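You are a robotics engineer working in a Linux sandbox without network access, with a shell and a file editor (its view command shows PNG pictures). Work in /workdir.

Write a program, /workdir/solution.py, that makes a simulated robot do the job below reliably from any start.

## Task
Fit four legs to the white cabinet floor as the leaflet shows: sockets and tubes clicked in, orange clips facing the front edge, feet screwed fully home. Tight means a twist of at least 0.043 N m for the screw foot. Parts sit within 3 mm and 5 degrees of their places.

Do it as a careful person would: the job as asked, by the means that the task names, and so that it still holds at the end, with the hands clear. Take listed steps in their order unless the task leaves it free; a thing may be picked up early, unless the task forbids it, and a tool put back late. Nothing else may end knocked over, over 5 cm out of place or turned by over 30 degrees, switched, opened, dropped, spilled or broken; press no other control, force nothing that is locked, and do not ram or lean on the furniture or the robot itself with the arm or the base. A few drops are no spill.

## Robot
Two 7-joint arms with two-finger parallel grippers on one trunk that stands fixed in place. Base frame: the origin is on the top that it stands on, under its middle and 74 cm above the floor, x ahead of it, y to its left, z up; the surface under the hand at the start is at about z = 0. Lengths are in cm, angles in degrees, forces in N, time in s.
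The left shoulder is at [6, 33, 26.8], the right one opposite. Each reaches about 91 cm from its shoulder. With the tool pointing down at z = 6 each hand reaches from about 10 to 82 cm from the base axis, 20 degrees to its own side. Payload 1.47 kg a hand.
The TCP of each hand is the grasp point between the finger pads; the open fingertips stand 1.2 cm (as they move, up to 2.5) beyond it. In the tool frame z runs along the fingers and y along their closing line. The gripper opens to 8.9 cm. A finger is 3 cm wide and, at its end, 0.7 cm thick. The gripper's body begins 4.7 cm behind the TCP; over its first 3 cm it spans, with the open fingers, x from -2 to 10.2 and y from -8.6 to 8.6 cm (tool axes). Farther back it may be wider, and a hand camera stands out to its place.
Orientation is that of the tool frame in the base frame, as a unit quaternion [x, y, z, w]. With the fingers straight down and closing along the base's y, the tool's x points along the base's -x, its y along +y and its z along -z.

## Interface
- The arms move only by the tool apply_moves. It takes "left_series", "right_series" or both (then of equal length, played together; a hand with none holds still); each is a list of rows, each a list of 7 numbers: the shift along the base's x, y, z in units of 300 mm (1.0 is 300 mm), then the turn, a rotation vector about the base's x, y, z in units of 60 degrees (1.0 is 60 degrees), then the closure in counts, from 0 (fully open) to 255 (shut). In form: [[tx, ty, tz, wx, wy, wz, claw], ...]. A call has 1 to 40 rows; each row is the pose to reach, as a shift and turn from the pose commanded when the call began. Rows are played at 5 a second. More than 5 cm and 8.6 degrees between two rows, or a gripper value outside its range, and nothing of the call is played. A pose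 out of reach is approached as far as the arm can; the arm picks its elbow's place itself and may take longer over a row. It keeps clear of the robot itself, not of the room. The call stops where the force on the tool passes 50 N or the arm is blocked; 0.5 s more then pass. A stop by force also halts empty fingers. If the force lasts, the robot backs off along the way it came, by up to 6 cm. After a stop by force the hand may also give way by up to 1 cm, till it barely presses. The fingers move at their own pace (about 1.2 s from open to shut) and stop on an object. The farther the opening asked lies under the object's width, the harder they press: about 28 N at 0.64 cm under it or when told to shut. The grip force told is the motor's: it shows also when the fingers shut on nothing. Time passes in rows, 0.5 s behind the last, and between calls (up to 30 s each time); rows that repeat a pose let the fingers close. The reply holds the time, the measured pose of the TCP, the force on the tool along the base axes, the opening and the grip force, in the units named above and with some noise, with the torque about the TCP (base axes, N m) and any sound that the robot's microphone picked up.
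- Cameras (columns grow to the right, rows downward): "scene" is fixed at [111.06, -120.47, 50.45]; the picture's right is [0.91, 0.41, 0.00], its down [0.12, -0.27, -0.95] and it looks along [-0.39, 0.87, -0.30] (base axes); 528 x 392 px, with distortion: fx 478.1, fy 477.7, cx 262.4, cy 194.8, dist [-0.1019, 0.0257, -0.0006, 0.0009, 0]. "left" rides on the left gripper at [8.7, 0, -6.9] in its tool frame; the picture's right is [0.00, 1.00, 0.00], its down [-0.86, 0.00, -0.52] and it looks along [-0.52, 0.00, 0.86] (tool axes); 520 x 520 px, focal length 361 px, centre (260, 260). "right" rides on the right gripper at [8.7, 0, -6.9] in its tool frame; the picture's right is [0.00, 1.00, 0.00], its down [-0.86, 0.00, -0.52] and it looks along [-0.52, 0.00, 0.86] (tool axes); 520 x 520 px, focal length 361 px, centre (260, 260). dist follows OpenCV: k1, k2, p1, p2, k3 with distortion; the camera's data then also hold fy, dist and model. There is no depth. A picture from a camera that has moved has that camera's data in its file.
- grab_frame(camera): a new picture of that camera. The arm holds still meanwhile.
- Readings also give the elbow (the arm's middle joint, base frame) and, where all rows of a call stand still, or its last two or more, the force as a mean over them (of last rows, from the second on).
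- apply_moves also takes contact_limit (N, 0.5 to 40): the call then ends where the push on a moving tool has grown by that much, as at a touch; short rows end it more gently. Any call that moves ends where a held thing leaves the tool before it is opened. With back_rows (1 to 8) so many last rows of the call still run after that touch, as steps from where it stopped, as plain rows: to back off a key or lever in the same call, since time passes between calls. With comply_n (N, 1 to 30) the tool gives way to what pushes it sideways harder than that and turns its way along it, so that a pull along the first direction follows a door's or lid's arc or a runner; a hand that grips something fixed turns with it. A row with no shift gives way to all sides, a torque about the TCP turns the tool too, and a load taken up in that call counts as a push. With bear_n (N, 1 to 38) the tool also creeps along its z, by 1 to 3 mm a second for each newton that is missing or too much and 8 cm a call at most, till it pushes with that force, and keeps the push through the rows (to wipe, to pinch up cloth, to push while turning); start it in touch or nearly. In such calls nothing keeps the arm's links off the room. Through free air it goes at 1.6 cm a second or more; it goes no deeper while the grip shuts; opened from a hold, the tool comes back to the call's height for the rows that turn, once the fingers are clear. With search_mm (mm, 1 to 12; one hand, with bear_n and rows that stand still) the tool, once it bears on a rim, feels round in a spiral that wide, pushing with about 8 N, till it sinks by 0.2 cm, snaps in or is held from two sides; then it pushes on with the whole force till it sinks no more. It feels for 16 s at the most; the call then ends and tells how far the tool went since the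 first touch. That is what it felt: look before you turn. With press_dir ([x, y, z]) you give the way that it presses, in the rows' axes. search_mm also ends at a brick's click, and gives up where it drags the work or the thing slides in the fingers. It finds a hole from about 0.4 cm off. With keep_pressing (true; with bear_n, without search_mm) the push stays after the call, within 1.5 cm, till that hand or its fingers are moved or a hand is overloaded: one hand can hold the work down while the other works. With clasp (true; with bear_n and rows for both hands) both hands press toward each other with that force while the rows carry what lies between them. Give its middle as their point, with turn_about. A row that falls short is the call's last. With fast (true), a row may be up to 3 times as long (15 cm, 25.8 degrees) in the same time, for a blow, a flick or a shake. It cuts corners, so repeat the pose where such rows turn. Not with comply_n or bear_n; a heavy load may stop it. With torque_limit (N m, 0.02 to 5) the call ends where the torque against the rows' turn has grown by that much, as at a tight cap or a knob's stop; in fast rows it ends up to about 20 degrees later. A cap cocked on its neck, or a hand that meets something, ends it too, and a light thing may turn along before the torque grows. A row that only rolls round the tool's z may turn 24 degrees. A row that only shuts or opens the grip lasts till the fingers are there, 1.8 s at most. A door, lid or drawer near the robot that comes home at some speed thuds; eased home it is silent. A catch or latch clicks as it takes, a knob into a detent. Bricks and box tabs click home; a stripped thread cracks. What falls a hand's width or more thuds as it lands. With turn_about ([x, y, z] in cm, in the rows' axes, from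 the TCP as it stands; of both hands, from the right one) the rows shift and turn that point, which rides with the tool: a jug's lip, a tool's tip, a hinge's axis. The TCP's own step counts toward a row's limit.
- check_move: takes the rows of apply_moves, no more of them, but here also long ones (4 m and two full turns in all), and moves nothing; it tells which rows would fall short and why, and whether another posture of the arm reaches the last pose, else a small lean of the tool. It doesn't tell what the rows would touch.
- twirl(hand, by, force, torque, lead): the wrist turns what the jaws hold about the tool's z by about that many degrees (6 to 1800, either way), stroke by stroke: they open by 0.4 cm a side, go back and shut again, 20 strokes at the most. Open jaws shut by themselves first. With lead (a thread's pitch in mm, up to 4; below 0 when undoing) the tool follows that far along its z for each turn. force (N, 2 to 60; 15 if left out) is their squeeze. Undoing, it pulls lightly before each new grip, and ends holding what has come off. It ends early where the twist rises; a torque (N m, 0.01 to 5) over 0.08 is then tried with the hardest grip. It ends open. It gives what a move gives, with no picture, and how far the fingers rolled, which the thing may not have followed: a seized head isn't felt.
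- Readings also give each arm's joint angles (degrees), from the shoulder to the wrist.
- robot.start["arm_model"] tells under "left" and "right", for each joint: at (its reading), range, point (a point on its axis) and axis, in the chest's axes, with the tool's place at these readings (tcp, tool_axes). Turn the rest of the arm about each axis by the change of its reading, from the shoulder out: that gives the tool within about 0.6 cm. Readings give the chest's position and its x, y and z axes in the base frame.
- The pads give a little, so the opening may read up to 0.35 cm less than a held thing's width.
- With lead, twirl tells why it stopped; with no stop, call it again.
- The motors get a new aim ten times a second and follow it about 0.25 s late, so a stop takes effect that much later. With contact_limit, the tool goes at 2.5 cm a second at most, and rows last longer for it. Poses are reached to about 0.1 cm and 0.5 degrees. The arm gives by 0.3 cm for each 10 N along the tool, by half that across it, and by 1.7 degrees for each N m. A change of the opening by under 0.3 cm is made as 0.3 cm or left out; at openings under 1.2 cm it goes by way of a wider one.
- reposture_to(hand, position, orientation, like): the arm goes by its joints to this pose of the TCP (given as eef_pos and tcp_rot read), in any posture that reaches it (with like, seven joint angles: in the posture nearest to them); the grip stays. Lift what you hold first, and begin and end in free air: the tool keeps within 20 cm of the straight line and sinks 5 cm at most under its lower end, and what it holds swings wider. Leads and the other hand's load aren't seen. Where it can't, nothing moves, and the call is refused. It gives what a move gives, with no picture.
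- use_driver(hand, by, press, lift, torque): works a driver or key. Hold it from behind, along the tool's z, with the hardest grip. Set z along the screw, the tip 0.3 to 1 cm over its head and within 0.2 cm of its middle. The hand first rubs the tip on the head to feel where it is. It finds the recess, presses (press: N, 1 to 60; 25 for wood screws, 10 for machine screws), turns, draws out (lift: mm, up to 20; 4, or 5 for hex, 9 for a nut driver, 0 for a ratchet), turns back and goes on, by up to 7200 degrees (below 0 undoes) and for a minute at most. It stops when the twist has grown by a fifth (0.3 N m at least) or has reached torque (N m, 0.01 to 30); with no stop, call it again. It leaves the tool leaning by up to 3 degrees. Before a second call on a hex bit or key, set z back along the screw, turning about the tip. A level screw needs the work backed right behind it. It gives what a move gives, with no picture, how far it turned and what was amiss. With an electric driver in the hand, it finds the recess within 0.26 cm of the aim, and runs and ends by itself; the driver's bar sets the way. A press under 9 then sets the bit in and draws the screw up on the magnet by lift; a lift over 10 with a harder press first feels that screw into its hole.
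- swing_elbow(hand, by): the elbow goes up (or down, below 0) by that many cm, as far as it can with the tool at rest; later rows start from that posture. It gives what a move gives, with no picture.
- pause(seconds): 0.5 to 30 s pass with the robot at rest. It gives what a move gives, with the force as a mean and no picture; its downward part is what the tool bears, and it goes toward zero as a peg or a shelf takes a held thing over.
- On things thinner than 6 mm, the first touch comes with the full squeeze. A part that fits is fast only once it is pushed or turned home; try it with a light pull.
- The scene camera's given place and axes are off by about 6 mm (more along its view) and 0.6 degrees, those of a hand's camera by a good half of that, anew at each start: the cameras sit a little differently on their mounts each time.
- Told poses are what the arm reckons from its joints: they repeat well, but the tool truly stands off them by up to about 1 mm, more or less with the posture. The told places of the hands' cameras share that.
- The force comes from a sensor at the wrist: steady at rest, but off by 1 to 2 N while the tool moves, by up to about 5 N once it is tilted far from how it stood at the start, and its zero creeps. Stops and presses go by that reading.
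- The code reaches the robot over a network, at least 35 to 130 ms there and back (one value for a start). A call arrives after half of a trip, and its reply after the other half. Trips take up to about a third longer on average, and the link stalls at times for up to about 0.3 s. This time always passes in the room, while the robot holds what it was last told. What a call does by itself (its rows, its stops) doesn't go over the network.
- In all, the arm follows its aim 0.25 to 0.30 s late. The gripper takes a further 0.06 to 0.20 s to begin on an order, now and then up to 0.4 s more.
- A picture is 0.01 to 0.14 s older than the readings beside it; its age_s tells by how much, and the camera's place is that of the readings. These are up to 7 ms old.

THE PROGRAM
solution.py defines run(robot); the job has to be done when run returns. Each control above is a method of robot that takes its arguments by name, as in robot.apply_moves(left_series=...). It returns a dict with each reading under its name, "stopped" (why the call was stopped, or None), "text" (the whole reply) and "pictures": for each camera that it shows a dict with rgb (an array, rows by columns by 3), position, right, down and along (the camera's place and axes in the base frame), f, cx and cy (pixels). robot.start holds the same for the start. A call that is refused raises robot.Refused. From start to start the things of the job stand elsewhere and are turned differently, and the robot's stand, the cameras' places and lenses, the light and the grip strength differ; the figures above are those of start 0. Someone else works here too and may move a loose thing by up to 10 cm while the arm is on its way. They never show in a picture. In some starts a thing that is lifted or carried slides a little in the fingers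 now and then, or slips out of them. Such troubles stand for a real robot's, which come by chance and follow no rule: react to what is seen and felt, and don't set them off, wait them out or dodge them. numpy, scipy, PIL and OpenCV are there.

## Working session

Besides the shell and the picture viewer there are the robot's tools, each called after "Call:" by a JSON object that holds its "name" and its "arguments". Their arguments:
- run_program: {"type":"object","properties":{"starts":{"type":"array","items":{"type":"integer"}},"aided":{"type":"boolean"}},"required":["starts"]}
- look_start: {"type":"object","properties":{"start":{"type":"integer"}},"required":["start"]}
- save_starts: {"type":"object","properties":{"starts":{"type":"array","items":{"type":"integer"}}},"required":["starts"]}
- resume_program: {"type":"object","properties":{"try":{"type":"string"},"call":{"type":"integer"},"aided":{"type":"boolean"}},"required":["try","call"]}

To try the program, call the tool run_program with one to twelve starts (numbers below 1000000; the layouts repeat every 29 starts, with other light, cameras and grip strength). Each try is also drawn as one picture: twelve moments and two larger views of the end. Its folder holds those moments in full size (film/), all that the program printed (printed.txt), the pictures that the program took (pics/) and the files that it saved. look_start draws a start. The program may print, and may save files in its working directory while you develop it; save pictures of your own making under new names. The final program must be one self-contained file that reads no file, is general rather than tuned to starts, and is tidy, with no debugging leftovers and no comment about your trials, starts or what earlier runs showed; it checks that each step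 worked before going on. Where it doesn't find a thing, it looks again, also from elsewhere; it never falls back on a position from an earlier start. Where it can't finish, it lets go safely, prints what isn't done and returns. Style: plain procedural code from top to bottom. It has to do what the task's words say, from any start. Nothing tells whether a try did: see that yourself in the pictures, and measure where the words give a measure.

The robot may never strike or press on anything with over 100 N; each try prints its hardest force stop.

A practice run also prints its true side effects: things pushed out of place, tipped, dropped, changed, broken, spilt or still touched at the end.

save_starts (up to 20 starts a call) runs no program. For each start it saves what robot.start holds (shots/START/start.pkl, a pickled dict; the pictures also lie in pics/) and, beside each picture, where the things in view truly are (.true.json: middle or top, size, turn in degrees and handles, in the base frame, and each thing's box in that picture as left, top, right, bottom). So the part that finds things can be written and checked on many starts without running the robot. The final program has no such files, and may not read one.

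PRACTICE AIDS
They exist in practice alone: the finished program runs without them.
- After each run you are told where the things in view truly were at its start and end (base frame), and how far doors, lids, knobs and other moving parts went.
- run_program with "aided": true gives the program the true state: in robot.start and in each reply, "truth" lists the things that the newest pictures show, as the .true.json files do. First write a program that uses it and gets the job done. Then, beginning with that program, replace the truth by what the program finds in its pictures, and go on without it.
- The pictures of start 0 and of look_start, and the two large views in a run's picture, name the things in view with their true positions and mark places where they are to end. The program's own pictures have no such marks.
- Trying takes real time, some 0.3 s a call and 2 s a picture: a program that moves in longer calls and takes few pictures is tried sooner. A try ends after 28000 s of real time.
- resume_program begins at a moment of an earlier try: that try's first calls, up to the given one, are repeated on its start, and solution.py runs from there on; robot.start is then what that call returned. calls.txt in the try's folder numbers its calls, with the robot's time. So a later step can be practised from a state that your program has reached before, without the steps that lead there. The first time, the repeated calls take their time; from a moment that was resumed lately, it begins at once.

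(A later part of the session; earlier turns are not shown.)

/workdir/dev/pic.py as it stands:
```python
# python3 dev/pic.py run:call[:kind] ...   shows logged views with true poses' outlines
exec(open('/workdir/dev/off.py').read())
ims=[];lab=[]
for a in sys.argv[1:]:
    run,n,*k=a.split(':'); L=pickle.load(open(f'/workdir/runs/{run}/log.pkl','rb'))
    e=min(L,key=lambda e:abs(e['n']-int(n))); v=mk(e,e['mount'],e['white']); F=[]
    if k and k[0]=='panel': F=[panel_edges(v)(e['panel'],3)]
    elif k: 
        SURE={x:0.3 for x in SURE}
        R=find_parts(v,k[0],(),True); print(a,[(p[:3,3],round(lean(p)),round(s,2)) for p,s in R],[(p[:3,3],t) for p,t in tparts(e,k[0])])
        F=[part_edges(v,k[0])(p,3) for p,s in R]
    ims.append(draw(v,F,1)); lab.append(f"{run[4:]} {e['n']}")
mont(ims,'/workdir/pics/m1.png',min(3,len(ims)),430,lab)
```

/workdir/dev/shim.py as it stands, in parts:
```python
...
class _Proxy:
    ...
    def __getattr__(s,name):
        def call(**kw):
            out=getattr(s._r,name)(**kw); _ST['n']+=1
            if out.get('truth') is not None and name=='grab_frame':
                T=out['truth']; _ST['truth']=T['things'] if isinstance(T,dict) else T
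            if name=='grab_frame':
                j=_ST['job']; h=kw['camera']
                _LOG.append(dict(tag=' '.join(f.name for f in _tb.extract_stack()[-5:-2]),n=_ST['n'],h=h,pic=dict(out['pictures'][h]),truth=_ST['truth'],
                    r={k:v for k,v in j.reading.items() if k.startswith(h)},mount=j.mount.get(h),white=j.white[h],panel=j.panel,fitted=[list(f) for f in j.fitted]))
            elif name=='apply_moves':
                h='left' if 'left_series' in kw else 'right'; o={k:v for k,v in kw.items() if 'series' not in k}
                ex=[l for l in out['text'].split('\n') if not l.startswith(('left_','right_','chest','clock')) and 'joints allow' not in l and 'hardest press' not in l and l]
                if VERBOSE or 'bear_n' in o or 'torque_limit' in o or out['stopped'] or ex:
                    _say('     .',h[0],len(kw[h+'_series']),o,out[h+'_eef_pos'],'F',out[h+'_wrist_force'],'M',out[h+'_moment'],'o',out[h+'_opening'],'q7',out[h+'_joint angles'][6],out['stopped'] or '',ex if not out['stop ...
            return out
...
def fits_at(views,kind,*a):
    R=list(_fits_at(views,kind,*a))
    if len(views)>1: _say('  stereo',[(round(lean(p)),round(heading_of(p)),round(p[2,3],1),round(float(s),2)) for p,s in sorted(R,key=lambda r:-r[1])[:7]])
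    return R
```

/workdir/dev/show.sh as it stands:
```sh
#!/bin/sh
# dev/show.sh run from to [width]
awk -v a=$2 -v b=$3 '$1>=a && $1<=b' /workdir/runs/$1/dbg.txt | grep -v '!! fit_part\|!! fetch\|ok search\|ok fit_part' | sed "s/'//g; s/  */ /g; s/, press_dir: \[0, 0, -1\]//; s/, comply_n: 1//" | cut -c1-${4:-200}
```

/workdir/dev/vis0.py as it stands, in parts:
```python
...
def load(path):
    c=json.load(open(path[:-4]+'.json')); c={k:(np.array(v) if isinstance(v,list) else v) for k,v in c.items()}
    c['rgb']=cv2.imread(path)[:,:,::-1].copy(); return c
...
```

Call:
{"name": "run_program", "arguments": {"starts": [43,44,45,47,49,50], "aided": true}}

```text
start 43: the program ran to its end; ended at 1040 s after 591 calls; force stops 0; side effects: none; picture: runs/030_start43/film.png
truly, at the start (base frame, cm): cabinet floor panel middle [55.7, -3.1, 0.9], turned -176.0 degrees; toe kick clip middle [63.6, -41.3, 2.9], turned 171.0 degrees; toe kick clip middle [65.5, 22.4, 2.9], turned -9.0 degrees; leg socket middle [55.1, -45.2, 3.2], turned 81.0 degrees; leg tube middle [47.7, -44.1, 4.7], turned 81.0 degrees; screw foot middle [40.1, -43.0, 2.9], turned 81.0 degrees; leg socket middle [57.2, 20.1, 3.2], turned 81.0 degrees; leg tube middle [49.8, 21.3, 4.7], turned 81.0 degrees; screw foot middle [42.2, 22.6, 2.9], turned 81.0 degrees; leg socket middle [56.5, -36.5, 3.2], turned 81.0 degrees; leg tube middle [49.0, -35.4, 4.7], turned 81.0 degrees; screw foot middle [41.4, -34.3, 2.9], turned 81.0 degrees; leg socket middle [58.7, 28.8, 3.2], turned 81.0 degrees; leg tube middle [51.3, 30.0, 4.7], turned 81.0 degrees; screw foot middle [43.7, 31.3, 2.9], turned 81.0 degrees; leg leaflet middle [19.6, -6.1, 13.3], turned 90.0 degrees
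truly, at the end (base frame, cm): cabinet floor panel middle [54.5, -2.9, 0.9], turned -176.0 degrees; toe kick clip middle [39.9, 5.3, 5.7], turned -173.0 degrees; toe kick clip middle [67.9, 7.4, 5.7], turned -174.0 degrees; leg socket middle [39.9, 4.6, 2.8], turned 148.0 degrees; leg tube middle [69.1, -10.3, 6.6], turned 116.0 degrees; screw foot middle [40.1, -43.0, 2.9], turned 81.0 degrees; leg socket middle [67.9, 6.7, 2.8], turned 71.0 degrees; leg tube middle [41.2, -12.4, 6.6], turned 47.0 degrees; screw foot middle [67.9, 6.7, 9.8], turned 74.0 degrees; leg socket middle [69.1, -10.3, 2.8], turned 104.0 degrees; leg tube middle [39.9, 4.6, 6.6], turned 124.0 degrees; screw foot middle [41.4, -34.3, 2.9], turned 81.0 degrees; leg socket middle [41.2, -12.4, 2.8], turned 33.0 degrees; leg tube middle [67.9, 6.7, 6.6], turned 56.0 degrees; screw foot middle [52.8, 11.1, 2.8], turned -37.0 degrees; left leg board middle [51.8, -40.3, 1.1], turned 81.0 degrees
Setback: the part slipped out of the fingers.
Setback: the part slipped out of the fingers.
Setback: the part slipped out of the fingers.
Setback: the foot is no longer where it was.
Setback: the foot is no longer where it was.
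Setback: the foot is no longer where it was.
Setback: the foot is no longer where it was.
Setback: the foot is no longer where it was.
Setback: the foot is no longer where it was.
Setback: the foot is no longer where it was.
Setback: the foot is no longer where it was.
Stopped: a step failed eight times over.
Leg 1 (front): not done: clip seen to face the front.
Leg 2 (front): not done: foot set in, foot screwed home, clip seen to face the front.
Leg 3 (back): not done: foot set in, foot screwed home.
Leg 4 (back): not done: foot set in, foot screwed home.

start 44: the program ran to its end; ended at 1369 s after 826 calls; force stops 0; side effects: none; picture: runs/030_start44/film.png
truly, at the start (base frame, cm): cabinet floor panel middle [53.2, -6.8, 0.9], turned -88.0 degrees; toe kick clip middle [64.7, -48.1, 2.9], turned 160.0 degrees; toe kick clip middle [66.7, 22.3, 2.9], turned -1.0 degrees; leg socket middle [55.7, -50.4, 3.2], turned 70.0 degrees; leg tube middle [48.6, -47.8, 4.7], turned 70.0 degrees; screw foot middle [41.3, -45.3, 2.9], turned 70.0 degrees; leg socket middle [58.8, 18.7, 3.2], turned 89.0 degrees; leg tube middle [51.3, 18.8, 4.7], turned 89.0 degrees; screw foot middle [43.6, 18.9, 2.9], turned 89.0 degrees; leg socket middle [58.6, -42.1, 3.2], turned 70.0 degrees; leg tube middle [51.5, -39.6, 4.7], turned 70.0 degrees; screw foot middle [44.3, -37.0, 2.9], turned 70.0 degrees; leg socket middle [58.9, 27.5, 3.2], turned 89.0 degrees; leg tube middle [51.4, 27.6, 4.7], turned 89.0 degrees; screw foot middle [39.1, 34.1, 2.5], turned 84.0 degrees; leg leaflet middle [22.8, -2.3, 13.3], turned 83.0 degrees
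truly, at the end (base frame, cm): cabinet floor panel middle [52.3, -6.7, 0.9], turned -89.0 degrees; toe kick clip middle [43.4, -20.8, 5.7], turned -89.0 degrees; toe kick clip middle [42.8, 7.1, 5.7], turned -89.0 degrees; leg socket middle [44.1, -20.9, 2.8], turned 106.0 degrees; leg tube middle [44.1, -20.9, 6.6], turned 106.0 degrees; screw foot middle [61.1, -20.6, 9.8], turned 103.0 degrees; leg socket middle [60.5, 7.4, 2.8], turned 79.0 degrees; leg tube middle [60.5, 7.4, 6.6], turned 81.0 degrees; screw foot middle [43.5, 7.1, 9.8], turned -163.0 degrees; leg socket middle [61.1, -20.6, 2.8], turned 91.0 degrees; leg tube middle [61.1, -20.6, 6.6], turned 90.0 degrees; screw foot middle [44.1, -20.9, 9.8], turned -25.0 degrees; leg socket middle [43.5, 7.1, 2.8], turned 60.0 degrees; leg tube middle [43.5, 7.1, 6.6], turned 60.0 degrees; screw foot middle [60.5, 7.4, 9.8], turned 159.0 degrees; teal crew t-shirt middle [22.8, -51.3, 4.4], its own corners (two of the hem, then the upper outer ends) [[32.2, -50.5, 0.3], [21.8, -53.2, 0.2], [30.9, -38.4, 1.2], [29.7, -57.2, 0.1]], the middle of its top edge [11.8, -48.1, 0.4], 12% lying open
Setback: the part slipped out of the fingers.
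Setback: the part slipped out of the fingers.
Setback: the part slipped out of the fingers.
Setback: the foot is no longer where it was.
Setback: the part slipped out of the fingers.
Setback: the part slipped out of the fingers.
Setback: the part slipped out of the fingers.
Leg 1 (front): done.
Leg 2 (front): done.
Leg 3 (back): done.
Leg 4 (back): done.

start 45: the program ran to its end; ended at 1874 s after 1140 calls; force stops 0; side effects: none; picture: runs/030_start45/film.png
truly, at the start (base frame, cm): cabinet floor panel middle [56.0, -13.3, 0.9], turned 96.0 degrees; toe kick clip middle [65.3, -53.4, 2.9], turned 159.0 degrees; toe kick clip middle [68.5, 19.7, 2.9], turned 6.0 degrees; leg socket middle [56.2, -55.4, 3.2], turned 69.0 degrees; leg tube middle [49.2, -52.8, 4.7], turned 69.0 degrees; screw foot middle [42.0, -50.1, 2.9], turned 69.0 degrees; leg socket middle [61.1, 15.3, 3.2], turned 96.0 degrees; leg tube middle [53.7, 14.5, 4.7], turned 96.0 degrees; screw foot middle [46.0, 13.8, 2.9], turned 96.0 degrees; leg socket middle [59.3, -47.2, 3.2], turned 69.0 degrees; leg tube middle [52.3, -44.5, 4.7], turned 69.0 degrees; screw foot middle [45.1, -41.8, 2.9], turned 69.0 degrees; leg socket middle [60.3, 24.0, 3.2], turned 96.0 degrees; leg tube middle [52.8, 23.3, 4.7], turned 96.0 degrees; screw foot middle [45.0, 27.8, 2.5], turned -107.0 degrees; leg leaflet middle [23.2, -4.4, 13.3], turned 102.0 degrees
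truly, at the end (base frame, cm): cabinet floor panel middle [55.3, -13.1, 0.9], turned 96.0 degrees; toe kick clip middle [66.0, -26.0, 5.7], turned 96.0 degrees; toe kick clip middle [63.0, 1.9, 5.7], turned -83.0 degrees; leg socket middle [48.3, -27.9, 2.8], turned 100.0 degrees; leg tube middle [65.2, -26.1, 6.6], turned 100.0 degrees; screw foot middle [52.3, -12.0, 3.7], turned -177.0 degrees; leg socket middle [45.3, 0.0, 2.8], turned 73.0 degrees; leg tube middle [45.3, 0.0, 6.6], turned 76.0 degrees; screw foot middle [62.3, 1.8, 9.8], turned 97.0 degrees; leg socket middle [65.2, -26.1, 2.8], turned 89.0 degrees; leg tube middle [48.3, -27.9, 6.6], turned 90.0 degrees; screw foot middle [65.2, -26.1, 9.8], turned 98.0 degrees; leg socket middle [62.3, 1.8, 2.8], turned 76.0 degrees; leg tube middle [62.3, 1.8, 6.6], turned 78.0 degrees; screw foot middle [45.3, 0.0, 9.8], turned -108.0 degrees; left leg board middle [54.0, -49.9, 1.1], turned 69.0 degrees
Setback: the part slipped out of the fingers.
Setback: the part slipped out of the fingers.
Setback: the part slipped out of the fingers.
Setback: the fingers did not close on the clip.
Setback: the fingers did not close on the clip.
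Setback: the fingers did not close on the clip.
Setback: the part slipped out of the fingers.
Setback: the foot is no longer where it was.
Setback: the part slipped out of the fingers.
Setback: a finger met something beside the foot.
Setback: the part slipped out of the fingers.
Setback: the part slipped out of the fingers.
Setback: the foot would not go in.
Setback: the foot would not go in.
Setback: the foot would not go in.
Setback: the foot would not go in.
Setback: the foot would not go in.
Setback: the foot would not go in.
Setback: the foot would not go in.
Stopped: a step failed eight times over.
Leg 1 (front): not done: clip seen to face the front.
Leg 2 (front): not done: clip seen to face the front.
Leg 3 (back): not done: foot set in, foot screwed home.
Leg 4 (back): done.

start 47: the program ran to its end; ended at 1474 s after 943 calls; force stops 0; side effects: none; picture: runs/030_start47/film.png
truly, at the start (base frame, cm): cabinet floor panel middle [52.8, -6.8, 0.9], turned 89.0 degrees; toe kick clip middle [69.2, -40.1, 2.9], turned -176.0 degrees; toe kick clip middle [69.1, 27.8, 2.9], turned 11.0 degrees; leg socket middle [61.8, -45.8, 3.2], turned 94.0 degrees; leg tube middle [54.3, -46.4, 4.7], turned 94.0 degrees; screw foot middle [46.7, -47.0, 2.9], turned 94.0 degrees; leg socket middle [62.1, 22.7, 3.2], turned 101.0 degrees; leg tube middle [54.7, 21.3, 4.7], turned 101.0 degrees; screw foot middle [47.2, 19.9, 2.9], turned 101.0 degrees; leg socket middle [61.1, -37.0, 3.2], turned 94.0 degrees; leg tube middle [53.7, -37.6, 4.7], turned 94.0 degrees; screw foot middle [39.1, -32.3, 2.5], turned 122.0 degrees; leg socket middle [60.4, 31.4, 3.2], turned 101.0 degrees; leg tube middle [53.1, 30.0, 4.7], turned 101.0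 degrees; screw foot middle [45.5, 28.5, 2.9], turned 101.0 degrees; leg leaflet middle [20.1, -3.0, 13.3], turned 97.0 degrees
truly, at the end (base frame, cm): cabinet floor panel middle [52.1, -6.7, 0.9], turned 89.0 degrees; toe kick clip middle [61.0, -20.9, 5.7], turned -90.0 degrees; toe kick clip middle [61.6, 7.0, 5.7], turned 88.0 degrees; leg socket middle [60.2, -20.9, 2.8], turned 119.0 degrees; leg tube middle [43.2, -20.5, 6.6], turned 127.0 degrees; screw foot middle [43.2, -20.5, 9.8], turned -17.0 degrees; leg socket middle [43.9, 7.5, 2.8], turned 75.0 degrees; leg tube middle [43.9, 7.5, 6.6], turned 78.0 degrees; screw foot middle [60.9, 7.1, 9.8], turned 107.0 degrees; leg socket middle [43.2, -20.5, 2.8], turned 118.0 degrees; leg tube middle [60.3, -20.9, 6.6], turned 113.0 degrees; screw foot middle [60.3, -20.9, 9.8], turned 140.0 degrees; leg socket middle [60.9, 7.1, 2.8], turned 77.0 degrees; leg tube middle [60.9, 7.1, 6.6], turned 79.0 degrees; screw foot middle [43.9, 7.5, 9.8], turned 68.0 degrees; teal crew t-shirt middle [22.8, -51.3, 4.4], its own corners (two of the hem, then the upper outer ends) [[32.2, -50.5, 0.3], [21.8, -53.2, 0.2], [30.9, -38.4, 1.2], [29.7, -57.2, 0.1]], the middle of its top edge [11.8, -48.1, 0.4], 12% lying open
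Setback: the part slipped out of the fingers.
Setback: the part slipped out of the fingers.
Setback: the part slipped out of the fingers.
Setback: the part slipped out of the fingers.
Setback: the foot would not go in.
Setback: the part slipped out of the fingers.
Setback: the part slipped out of the fingers.
Leg 1 (front): done.
Leg 2 (front): done.
Leg 3 (back): done.
Leg 4 (back): done.

start 49: the program ran to its end; ended at 784 s after 510 calls; force stops 0; side effects: none; picture: runs/030_start49/film.png
truly, at the start (base frame, cm): cabinet floor panel middle [54.0, -5.7, 0.9], turned 90.0 degrees; toe kick clip middle [67.7, -43.2, 2.9], turned 179.0 degrees; toe kick clip middle [66.0, 30.4, 2.9], turned 11.0 degrees; leg socket middle [59.8, -48.1, 3.2], turned 89.0 degrees; leg tube middle [52.3, -48.0, 4.7], turned 89.0 degrees; screw foot middle [44.6, -47.9, 2.9], turned 89.0 degrees; leg socket middle [59.0, 25.3, 3.2], turned 101.0 degrees; leg tube middle [51.7, 23.9, 4.7], turned 101.0 degrees; screw foot middle [44.1, 22.5, 2.9], turned 101.0 degrees; leg socket middle [60.0, -39.3, 3.2], turned 89.0 degrees; leg tube middle [52.5, -39.2, 4.7], turned 89.0 degrees; screw foot middle [39.7, -37.0, 2.5], turned -25.0 degrees; leg socket middle [57.4, 34.0, 3.2], turned 101.0 degrees; leg tube middle [50.0, 32.6, 4.7], turned 101.0 degrees; screw foot middle [42.4, 31.1, 2.9], turned 101.0 degrees; leg leaflet middle [23.5, 1.9, 13.3], turned 83.0 degrees
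truly, at the end (base frame, cm): cabinet floor panel middle [53.2, -5.7, 0.9], turned 89.0 degrees; toe kick clip middle [62.3, -19.8, 5.7], turned 90.0 degrees; toe kick clip middle [74.2, 6.9, 0.7], turned 169.0 degrees; leg socket middle [61.5, -19.7, 2.8], turned 118.0 degrees; leg tube middle [44.5, -19.6, 6.6], turned 126.0 degrees; screw foot middle [44.6, -47.9, 2.9], turned 89.0 degrees; leg socket middle [61.8, 8.3, 2.8], turned 84.0 degrees; leg tube middle [61.8, 8.3, 6.6], turned 88.0 degrees; screw foot middle [44.1, 22.5, 2.9], turned 101.0 degrees; leg socket middle [44.5, -19.6, 2.8], turned 116.0 degrees; leg tube middle [61.5, -19.7, 6.6], turned 110.0 degrees; screw foot middle [39.7, -37.0, 2.5], turned -25.0 degrees; leg socket middle [44.8, 8.4, 2.8], turned 69.0 degrees; leg tube middle [44.8, 8.4, 6.6], turned 69.0 degrees; screw foot middle [42.4, 31.1, 2.9], turned 101.0 degrees; teal crew t-shirt middle [22.8, -51.3, 4.4], its own corners (two of the hem, then the upper outer ends) [[32.2, -50.5, 0.3], [21.8, -53.2, 0.2], [30.9, -38.4, 1.2], [29.7, -57.2, 0.1]], the middle of its top edge [11.8, -48.1, 0.4], 12% lying open
Setback: the part slipped out of the fingers.
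Setback: the part slipped out of the fingers.
Setback: no loose clip was found.
Setback: no loose clip was found.
Setback: no loose clip was found.
Setback: no loose clip was found.
Setback: no loose clip was found.
Setback: no loose clip was found.
Setback: no loose clip was found.
Stopped: a step failed eight times over.
Leg 1 (front): not done: foot set in, foot screwed home, clip seen to face the front.
Leg 2 (front): not done: clip fitted, foot set in, foot screwed home, clip seen to face the front.
Leg 3 (back): not done: foot set in, foot screwed home.
Leg 4 (back): not done: foot set in, foot screwed home.

start 50: the program ran to its end; ended at 1379 s after 843 calls; force stops 0; side effects: none; picture: runs/030_start50/film.png
truly, at the start (base frame, cm): cabinet floor panel middle [52.2, -6.5, 0.9], turned 88.0 degrees; toe kick clip middle [63.8, -42.4, 2.9], turned 170.0 degrees; toe kick clip middle [64.6, 29.8, 2.9], turned 13.0 degrees; leg socket middle [55.3, -46.0, 3.2], turned 80.0 degrees; leg tube middle [47.9, -44.7, 4.7], turned 80.0 degrees; screw foot middle [40.3, -43.4, 2.9], turned 80.0 degrees; leg socket middle [57.8, 24.4, 3.2], turned 103.0 degrees; leg tube middle [50.5, 22.7, 4.7], turned 103.0 degrees; screw foot middle [43.0, 21.0, 2.9], turned 103.0 degrees; leg socket middle [56.8, -37.4, 3.2], turned 80.0 degrees; leg tube middle [49.4, -36.1, 4.7], turned 80.0 degrees; screw foot middle [41.8, -34.7, 2.9], turned 80.0 degrees; leg socket middle [55.8, 33.0, 3.2], turned 103.0 degrees; leg tube middle [48.5, 31.3, 4.7], turned 103.0 degrees; screw foot middle [41.0, 29.5, 2.9], turned 103.0 degrees; leg leaflet middle [19.6, -3.0, 13.3], turned 79.0 degrees
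truly, at the end (base frame, cm): cabinet floor panel middle [51.4, -6.5, 0.9], turned 88.0 degrees; toe kick clip middle [60.1, -20.8, 5.7], turned -92.0 degrees; toe kick clip middle [61.3, 7.1, 5.7], turned 87.0 degrees; leg socket middle [59.4, -20.8, 2.8], turned 108.0 degrees; leg tube middle [59.4, -20.8, 6.6], turned 108.0 degrees; screw foot middle [59.4, -20.8, 9.8], turned 119.0 degrees; leg socket middle [60.5, 7.2, 2.8], turned 85.0 degrees; leg tube middle [43.5, 7.8, 6.6], turned 81.0 degrees; screw foot middle [43.5, 7.8, 9.8], turned 142.0 degrees; leg socket middle [42.4, -20.1, 2.8], turned 102.0 degrees; leg tube middle [42.4, -20.1, 6.6], turned 101.0 degrees; screw foot middle [42.5, -20.2, 9.8], turned 95.0 degrees; leg socket middle [43.5, 7.8, 2.8], turned 69.0 degrees; leg tube middle [60.5, 7.2, 6.6], turned 79.0 degrees; screw foot middle [60.5, 7.2, 9.8], turned 82.0 degrees; left leg board middle [52.0, -41.0, 1.1], turned 80.0 degrees
Setback: the part slipped out of the fingers.
Setback: a finger met something beside the clip.
Setback: the part slipped out of the fingers.
Setback: the part slipped out of the fingers.
Setback: the part slipped out of the fingers.
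Setback: the part slipped out of the fingers.
Setback: the part slipped out of the fingers.
Leg 1 (front): done.
Leg 2 (front): done.
Leg 3 (back): done.
Leg 4 (back): done.
```

```bash
cd /workdir; grep -n DROP runs/030_start43/dbg.txt runs/030_start45/dbg.txt; F="bear_n\|load\|found socket\|found tube\|found clip\|seated\|retake\|leg [0-9]\|!! take"; grep -h "stereo\|examine" runs/030_start*/dbg.txt | cut -c1-170 | sed 's/  */ /g' | awk 'NR<=200' | grep -B1 "!!" | head -24;  dev/show.sh 030_start45 860 1000 200 | grep -v "$F" | head -40
```

```text
runs/030_start43/dbg.txt:119: 253  410.0 DROP clip [46.54 -8.76 21.  ]
runs/030_start43/dbg.txt:153: 317  524.8 DROP clip [65.68 23.23 21.  ]
runs/030_start43/dbg.txt:188: 397  668.6 DROP foot [59.04 15.8  21.  ]
runs/030_start45/dbg.txt:117: 245  379.2 DROP clip [ 65.22 -36.77  21.  ]
runs/030_start45/dbg.txt:160: 322  516.2 DROP clip [62.02  4.57 21.  ]
runs/030_start45/dbg.txt:255: 487  811.6 DROP foot [54.25 13.71 21.  ]
runs/030_start45/dbg.txt:317: 615 1042.3 DROP foot [45.97 -1.08 21.  ]
runs/030_start45/dbg.txt:525: 825 1412.3 DROP foot [ 53.3  -35.39  21.  ]
runs/030_start45/dbg.txt:648: 943 1595.6 DROP foot [ 46.39 -34.9   21.  ]
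 483 827.1 stereo [(0, 0, np.float64(2.3), 0.28), (60, 139, np.float64(3.7), 0.28), (82, 57, np.float64(4.0), 0.24), (71, -148, np.float64(3.6), 0.23), (180, 0, np.flo
 483 827.1 !! examine the foot is no longer where it was
 498 857.8 stereo [(0, 0, np.float64(2.2), 0.32), (64, -53, np.float64(3.3), 0.26), (78, 58, np.float64(3.7), 0.22), (76, -134, np.float64(1.6), 0.21), (180, 0, np.flo
 498 857.8 !! examine the foot is no longer where it was
 513 885.9 stereo [(0, 0, np.float64(2.2), 0.31), (64, -50, np.float64(3.3), 0.25), (86, 59, np.float64(4.2), 0.25), (180, 0, np.float64(2.2), 0.22), (0, 0, np.float64
 513 885.9 !! examine the foot is no longer where it was
 528 914.5 stereo [(63, -86, np.float64(2.6), 0.33), (52, 137, np.float64(2.1), 0.29), (57, -127, np.float64(2.3), 0.29), (180, 0, np.float64(5.0), 0.25), (0, 0, np.fl
 528 914.5 !! examine the foot is no longer where it was
 543 944.7 stereo [(0, 0, np.float64(2.2), 0.31), (63, -52, np.float64(3.3), 0.24), (80, 58, np.float64(3.9), 0.23), (180, 0, np.float64(2.0), 0.2), (58, 132, np.float
 543 944.7 !! examine the foot is no longer where it was
 558 974.1 stereo [(0, 0, np.float64(2.2), 0.31), (65, -49, np.float64(3.3), 0.23), (77, 56, np.float64(3.7), 0.22), (80, -131, np.float64(1.7), 0.21), (180, 0, np.flo
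 558 974.1 !! examine the foot is no longer where it was
 573 1004.8 stereo [(0, 0, np.float64(2.1), 0.31), (71, 55, np.float64(3.8), 0.25), (64, -52, np.float64(3.3), 0.25), (56, 134, np.float64(1.8), 0.18), (180, 0, np.floa
 573 1004.8 !! examine the foot is no longer where it was
 588 1032.9 stereo [(61, -94, np.float64(2.5), 0.29), (58, -127, np.float64(2.4), 0.28), (76, 57, np.float64(3.9), 0.28), (180, 0, np.float64(4.9), 0.24), (0, 0, np.flo
 588 1032.9 !! examine the foot is no longer where it was
 860 1463.8 . r 2 {contact_limit: 7} [65.2, -26.33, 15.52] F [-2.9, -3.5, -1.1] M [0.01, -0.01, -0.15] o 5.08 q7 -110.8 [stops so far: 1]
 864 1471.5 . r 1 {} [65.12, -26.29, 17.39] F [-3.3, -3.3, -1.0] M [-0.01, 0.01, -0.25] o 5.08 q7 -110.0 [the right forearm leant on something, up to 9 N, stops so far: 2]
 867 1472.5 rolls [60, 75, 90] slant 98
 868 1472.5 . r 4 {} [65.12, -26.24, 30.16] F [-3.0, -3.2, -1.5] M [0.06, -0.03, -0.22] o 5.08 q7 -98.8 [stops so far: 2]
 869 1474.1 . r 2 {} [64.24, -32.67, 30.23] F [-2.6, -2.4, -0.6] M [-0.03, 0.02, -0.32] o 5.08 q7 -93.1 [stops so far: 2]
 870 1475.2 . r 4 {} [64.37, -32.8, 17.98] F [-2.5, -3.6, -0.4] M [-0.09, 0.03, -0.28] o 5.08 q7 -102.1 [stops so far: 2]
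 871 1476.6 held foot [-1.94 0.02 0.01] score 0.69 lean 0.1 err [ 0.06 0.03 -0.01] true tilt 1 
 872 1476.6 . r 7 {contact_limit: 7} [65.24, -26.32, 17.21] F [-2.8, -3.2, -0.4] M [-0.08, 0.04, -0.34] o 5.08 q7 -103.4 [stops so far: 2]
 873 1480.3 . r 2 {contact_limit: 7} [65.26, -26.42, 15.61] F [-2.6, -3.2, -0.7] M [-0.06, 0.02, -0.31] o 5.08 q7 -104.6 [stops so far: 2]
 874 1481.6 . r 1 {} [65.29, -26.38, 15.57] F [-2.7, -3.2, -0.3] M [-0.09, 0.03, -0.31] o 5.08 q7 -104.9 [stops so far: 2]
 875 1482.5 . r 1 {} [65.25, -26.31, 15.69] F [-2.7, -3.3, -0.6] M [-0.05, 0.03, -0.31] o 5.08 q7 -104.5 [stops so far: 2]
 876 1483.3 . r 1 {} [65.28, -26.39, 15.56] F [-2.7, -3.6, -0.6] M [-0.07, 0.03, -0.32] o 5.08 q7 -104.5 [stops so far: 2]
 879 1488.7 . r 1 {} [65.22, -26.37, 12.92] F [-2.9, -3.1, 0.0] M [-0.08, 0.04, -0.34] o 7.12 q7 -106.6 [stops so far: 2]
 880 1489.9 . r 4 {} [65.19, -26.42, 24.95] F [-2.3, -3.5, -0.2] M [-0.07, 0.03, -0.27] o 7.12 q7 -99.9 [stops so far: 2]
 881 1491.4 . r 20 {} [45.08, -39.65, 29.07] F [-0.5, 0.0, -0.6] M [-0.01, -0.11, 0.0] o 7.12 q7 -8.4 [stops so far: 2]
 882 1496.0 . r 5 {} [40.0, -43.03, 29.94] F [-0.3, 0.9, 0.0] M [-0.13, -0.05, 0.0] o 7.12 q7 5.9 [stops so far: 2]
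 884 1498.9 . r 10 {} [65.35, -26.13, 20.97] F [-0.1, 0.5, 0.0] M [-0.09, -0.03, 0.0] o 7.12 q7 -8.2 [stops so far: 2]
 885 1501.6 . r 1 {} [65.28, -26.01, 17.51] F [-0.4, 0.6, 0.2] M [-0.09, -0.07, 0.0] o 7.12 q7 -8.7 [stops so far: 2]
 887 1502.6 . r 1 {} [65.22, -26.06, 19.33] F [-0.3, 0.6, 0.0] M [-0.08, -0.05, 0.0] o 7.12 q7 -9.1 [stops so far: 2]
 888 1503.5 . r 6 {contact_limit: 7} [65.29, -26.07, 13.36] F [-0.4, 0.5, 0.0] M [-0.09, -0.07, 0.01] o 7.12 q7 -10.3 [stops so far: 2]
 888 1506.6 ok straddle [right, foot]
 889 1506.6 . r 1 {} [65.29, -26.07, 13.4] F [-0.4, 0.6, 0.4] M [-0.1, -0.06, 0.0] o 5.12 q7 -10.2 [stops so far: 2]
 889 1508.8 ok insert [right, 0]
 890 1508.8 . r 1 {} [65.29, -26.07, 13.4] F [-0.4, 0.6, -0.1] M [-0.09, -0.07, 0.0] o 7.25 q7 -10.2 [stops so far: 2]
 891 1510.0 . r 6 {} [65.34, -26.03, 13.44] F [-0.7, 0.9, 0.3] M [-0.13, -0.13, -0.01] o 7.25 q7 -123.9 [stops so far: 2]
 892 1511.8 . r 1 {} [65.32, -26.1, 13.44] F [-0.5, 0.8, 0.5] M [-0.14, -0.05, 0.01] o 5.08 q7 -124.1 [stops so far: 2]
 894 1517.0 . r 1 {} [65.31, -26.11, 13.16] F [-0.6, 0.9, 0.1] M [-0.14, -0.11, 0.0] o 7.25 q7 105.3 [stops so far: 2]
 895 1518.5 . r 11 {} [65.33, -26.06, 13.18] F [-0.4, 0.6, 0.2] M [-0.1, -0.07, -0.01] o 7.25 q7 -122.4 [stops so far: 2]
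 896 1521.3 . r 1 {} [65.3, -26.06, 13.16] F [-0.5, 1.0, 0.2] M [-0.16, -0.07, 0.01] o 5.12 q7 -122.3 [stops so far: 2]
 898 1526.5 . r 1 {} [65.28, -26.07, 12.87] F [-0.3, 1.0, 0.3] M [-0.17, -0.06, 0.01] o 7.25 q7 106.7 [stops so far: 2]
 899 1528.0 . r 11 {} [65.29, -26.04, 12.85] F [-0.2, 1.3, -0.3] M [-0.2, -0.05, 0.01] o 7.25 q7 -120.0 [stops so far: 2]
 900 1530.8 . r 1 {} [65.29, -26.08, 12.85] F [-0.3, 0.9, 0.2] M [-0.16, -0.04, 0.01] o 5.12 q7 -120.0 [stops so far: 2]
 902 1536.0 . r 1 {} [65.28, -26.06, 12.56] F [-0.3, 0.9, 0.1] M [-0.16, -0.05, -0.01] o 7.25 q7 108.7 [stops so far: 2]
 903 1537.3 . r 11 {} [65.31, -26.09, 12.55] F [0.0, 0.8, 0.1] M [-0.12, -0.01, 0.01] o 7.25 q7 -119.3 [stops so far: 2]
 904 1540.1 . r 1 {} [65.32, -26.11, 12.57] F [-0.7, 1.1, 0.3] M [-0.18, -0.1, 0.0] o 5.12 q7 -119.2 [stops so far: 2]
 906 1545.3 . r 1 {} [65.31, -26.06, 12.28] F [-0.4, 0.8, 0.1] M [-0.13, -0.08, 0.0] o 7.25 q7 109.6 [stops so far: 2]
 907 1546.8 . r 11 {} [65.32, -26.07, 12.25] F [-0.6, 0.5, 0.2] M [-0.08, -0.1, 0.01] o 7.25 q7 -118.1 [stops so far: 2]
 908 1549.6 . r 1 {} [65.32, -26.07, 12.27] F [-0.4, 0.8, 0.4] M [-0.13, -0.06, 0.01] o 5.08 q7 -118.0 [stops so far: 2]
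 916 1564.7 . r 1 {} [65.26, -26.08, 12.18] F [-0.3, 0.8, 0.3] M [-0.15, -0.06, 0.02] o 5.08 q7 -41.1 [stops so far: 2]
 917 1565.6 . r 1 {} [65.26, -26.08, 12.18] F [-0.2, 0.9, 0.4] M [-0.14, -0.05, 0.04] o 5.08 q7 -39.4 [stops so far: 2]
```

```bash
cd /workdir; sed -i "s/and 'hardest press' not in l/and 'hardest press' not in l and 'stops so far' not in l/; s/round(p\[2,3\],1)/round(float(p[2,3]),1)/" dev/shim.py; F="bear_n\|load\|found socket\|found tube\|found clip\|seated\|retake\|leg [0-9]\|!! take\|\[stops so far: .\]\|unreachable"; dev/show.sh 030_start45 615 824 250 | grep -v "$F" | grep "leant\|stopped\|way\|!!" | head -12;  dev/show.sh 030_start45 943 1060 200 | grep -v "$F" | head -30; python3 dev/pic.py 030_start43:409:foot 030_start43:480 030_start43:483 | cut -c1-300; python3 - <<'EOF'
import pickle
L=pickle.load(open('/workdir/runs/030_start43/log.pkl','rb'))
print([t for t in L[-1]['truth'] if 'foot' in t['name'] and t.get('tilt',0)>5])
EOF
```

```text
 644 1098.9 way right H-60 t55 [ 68.35 -18.22 4.72] room 1.0 (layover, array([ 52.13, -17.2 , 4.52]), 95, -150, H30 t-30)
 648 1106.2 . r 10 {contact_limit: 7} [68.52, -17.6, 8.93] F [-2.4, -0.3, -0.5] M [-0.05, -0.27, 0.25] o 7.67 q7 88.9 stopped in row 8 (right hand): the arm was blocked (upper arm on something outside); the commanded pose is now the measured one 
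 678 1157.5 way_out right 0 H6 t0 [ 68.36 -18.28 4.62] width 5.0
 707 1212.1 way left H30 t55 [ 52. -13.33 4.8 ] room 1.5 (layover, array([52.17, -9.23, 4.52]), 95, 30, H-150 t-30)
 735 1274.1 way left H-151 t25 [51.98 -9.27 4.68] room 2.1 direct
 943 1595.6 DROP foot [ 46.39 -34.9 21. ]
 944 1595.6 . r 1 {} [46.3, -34.89, 21.03] F [0.0, 0.6, -0.1] M [-0.11, -0.02, -0.01] o 8.85 q7 2.9 [heard: thud, stops so far: 2]
 953 1608.2 found foot z36 [([ 45.41 -33.17 4.61], 180, -180, 0.81, [-0.59 0.83 2.11], 37)]
 953 1608.2 found foot z36 [([ 45.45 -33.19 1.81], 0, 0, 0.75, [-0.55 0.81 -0.69], 37)]
 961 1621.5 stereo [(0, 0, np.float64(2.8), 0.37), (52, 42, np.float64(1.9), 0.35), (180, 0, np.float64(4.9), 0.33), (81, -80, np.float64(2.3), 0.32), (62, 103, np.float64(3.4), 0.32), (180, 0, np.flo
 961 1621.5 examined [ 45.44 -32.86 2.79] 0 0 err [-0.56 1.14 0.29] 37
 967 1632.7 ok take [right, foot, 2]
 970 1636.8 held foot [-0.79 -0.19 2.44] score 0.18 lean 0.1 err [-1.86 0.39 -0.24] true tilt 37 
 974 1641.3 held foot [-0.17 0.18 3.49] score 0.22 lean 0.1 err [-1.31 0.86 0.8 ] true tilt 37 
 978 1647.6 held foot [-0.93 -0.21 2.61] score 0.21 lean 0.3 err [-2.07 0.36 -0.09] true tilt 37 
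 982 1652.1 held foot [-0.8 -0.12 2.47] score 0.19 lean 1.5 err [-1.86 0.5 -0.23] true tilt 37 
 986 1656.7 held foot [-0.19 0.17 3.54] score 0.24 lean 0.4 err [-1.25 0.87 0.8 ] true tilt 37 
 986 1656.7 ok insert [right, 2]
 994 1669.0 held foot [ 0.67 -0.09 2.64] score 0.16 lean 0.1 err [-0.43 0.49 0.02] true tilt 37 
 998 1674.3 held foot [-0.18 0.19 3.44] score 0.21 lean 0.1 err [-1.27 0.81 0.74] true tilt 37 
1002 1680.6 held foot [-0.99 -0.13 2.6 ] score 0.25 lean 3.3 err [-2.11 0.44 -0.05] true tilt 37 
1006 1685.1 held foot [ 0.68 -0.1 2.63] score 0.17 lean 0.2 err [-0.4 0.48 -0.09] true tilt 38 
1010 1689.6 held foot [-0.17 0.17 3.51] score 0.22 lean 0.2 err [-1.26 0.79 0.8 ] true tilt 37 
1010 1689.6 ok insert [right, 2]
1018 1702.8 held foot [-0.83 -0.2 2.47] score 0.18 lean 0.1 err [-1.88 0.39 -0.2 ] true tilt 37 
1022 1707.5 held foot [-0.18 0.19 3.43] score 0.21 lean 0.4 err [-1.31 0.89 0.73] true tilt 38 
1026 1714.1 held foot [-1.02 -0.13 2.63] score 0.25 lean 3.1 err [-2.09 0.5 -0.08] true tilt 37 
1030 1718.7 held foot [ 0.67 -0.09 2.62] score 0.16 lean 0.2 err [-0.41 0.56 -0.07] true tilt 38 
1034 1723.2 held foot [-0.81 -0.15 2.51] score 0.22 lean 0.2 err [-1.95 0.48 -0.25] true tilt 38 
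1034 1723.2 ok insert [right, 2]
1042 1734.8 held foot [-0.71 -0.17 2.33] score 0.18 lean 0.3 err [-1.75 0.43 -0.4 ] true tilt 37 
1046 1739.4 held foot [-0.2 0.19 3.5 ] score 0.23 lean 0.1 err [-1.33 0.83 0.85] true tilt 38 
1050 1745.7 held foot [-1.01 -0.11 2.63] score 0.26 lean 3.5 err [-2.17 0.45 -0.05] true tilt 37 
1054 1750.4 held foot [ 0.66 -0.09 2.63] score 0.16 lean 0.2 err [-0.44 0.51 -0.07] true tilt 37 
1058 1754.9 held foot [-0.84 -0.14 2.56] score 0.21 lean 0.1 err [-1.98 0.5 -0.11] true tilt 37 
030_start43:409:foot [(array([69.49, 10.99,  2.98]), 67, np.float64(0.41))] [(array([ 40.1, -43. ,   2.9]), 0), (array([42.2, 22.6,  2.9]), 0), (array([ 41.4, -34.3,   2.9]), 0), (array([52.8, 11.1,  2.8]), 98)]
[{'name': 'screw foot', 'centre': [52.8, 11.1, 2.8], 'size': [5.1, 5.1, 4.9], 'yaw': -37.0, 'tilt': 98, 'foot_top_z': [-1.0, 6.7]}]
```

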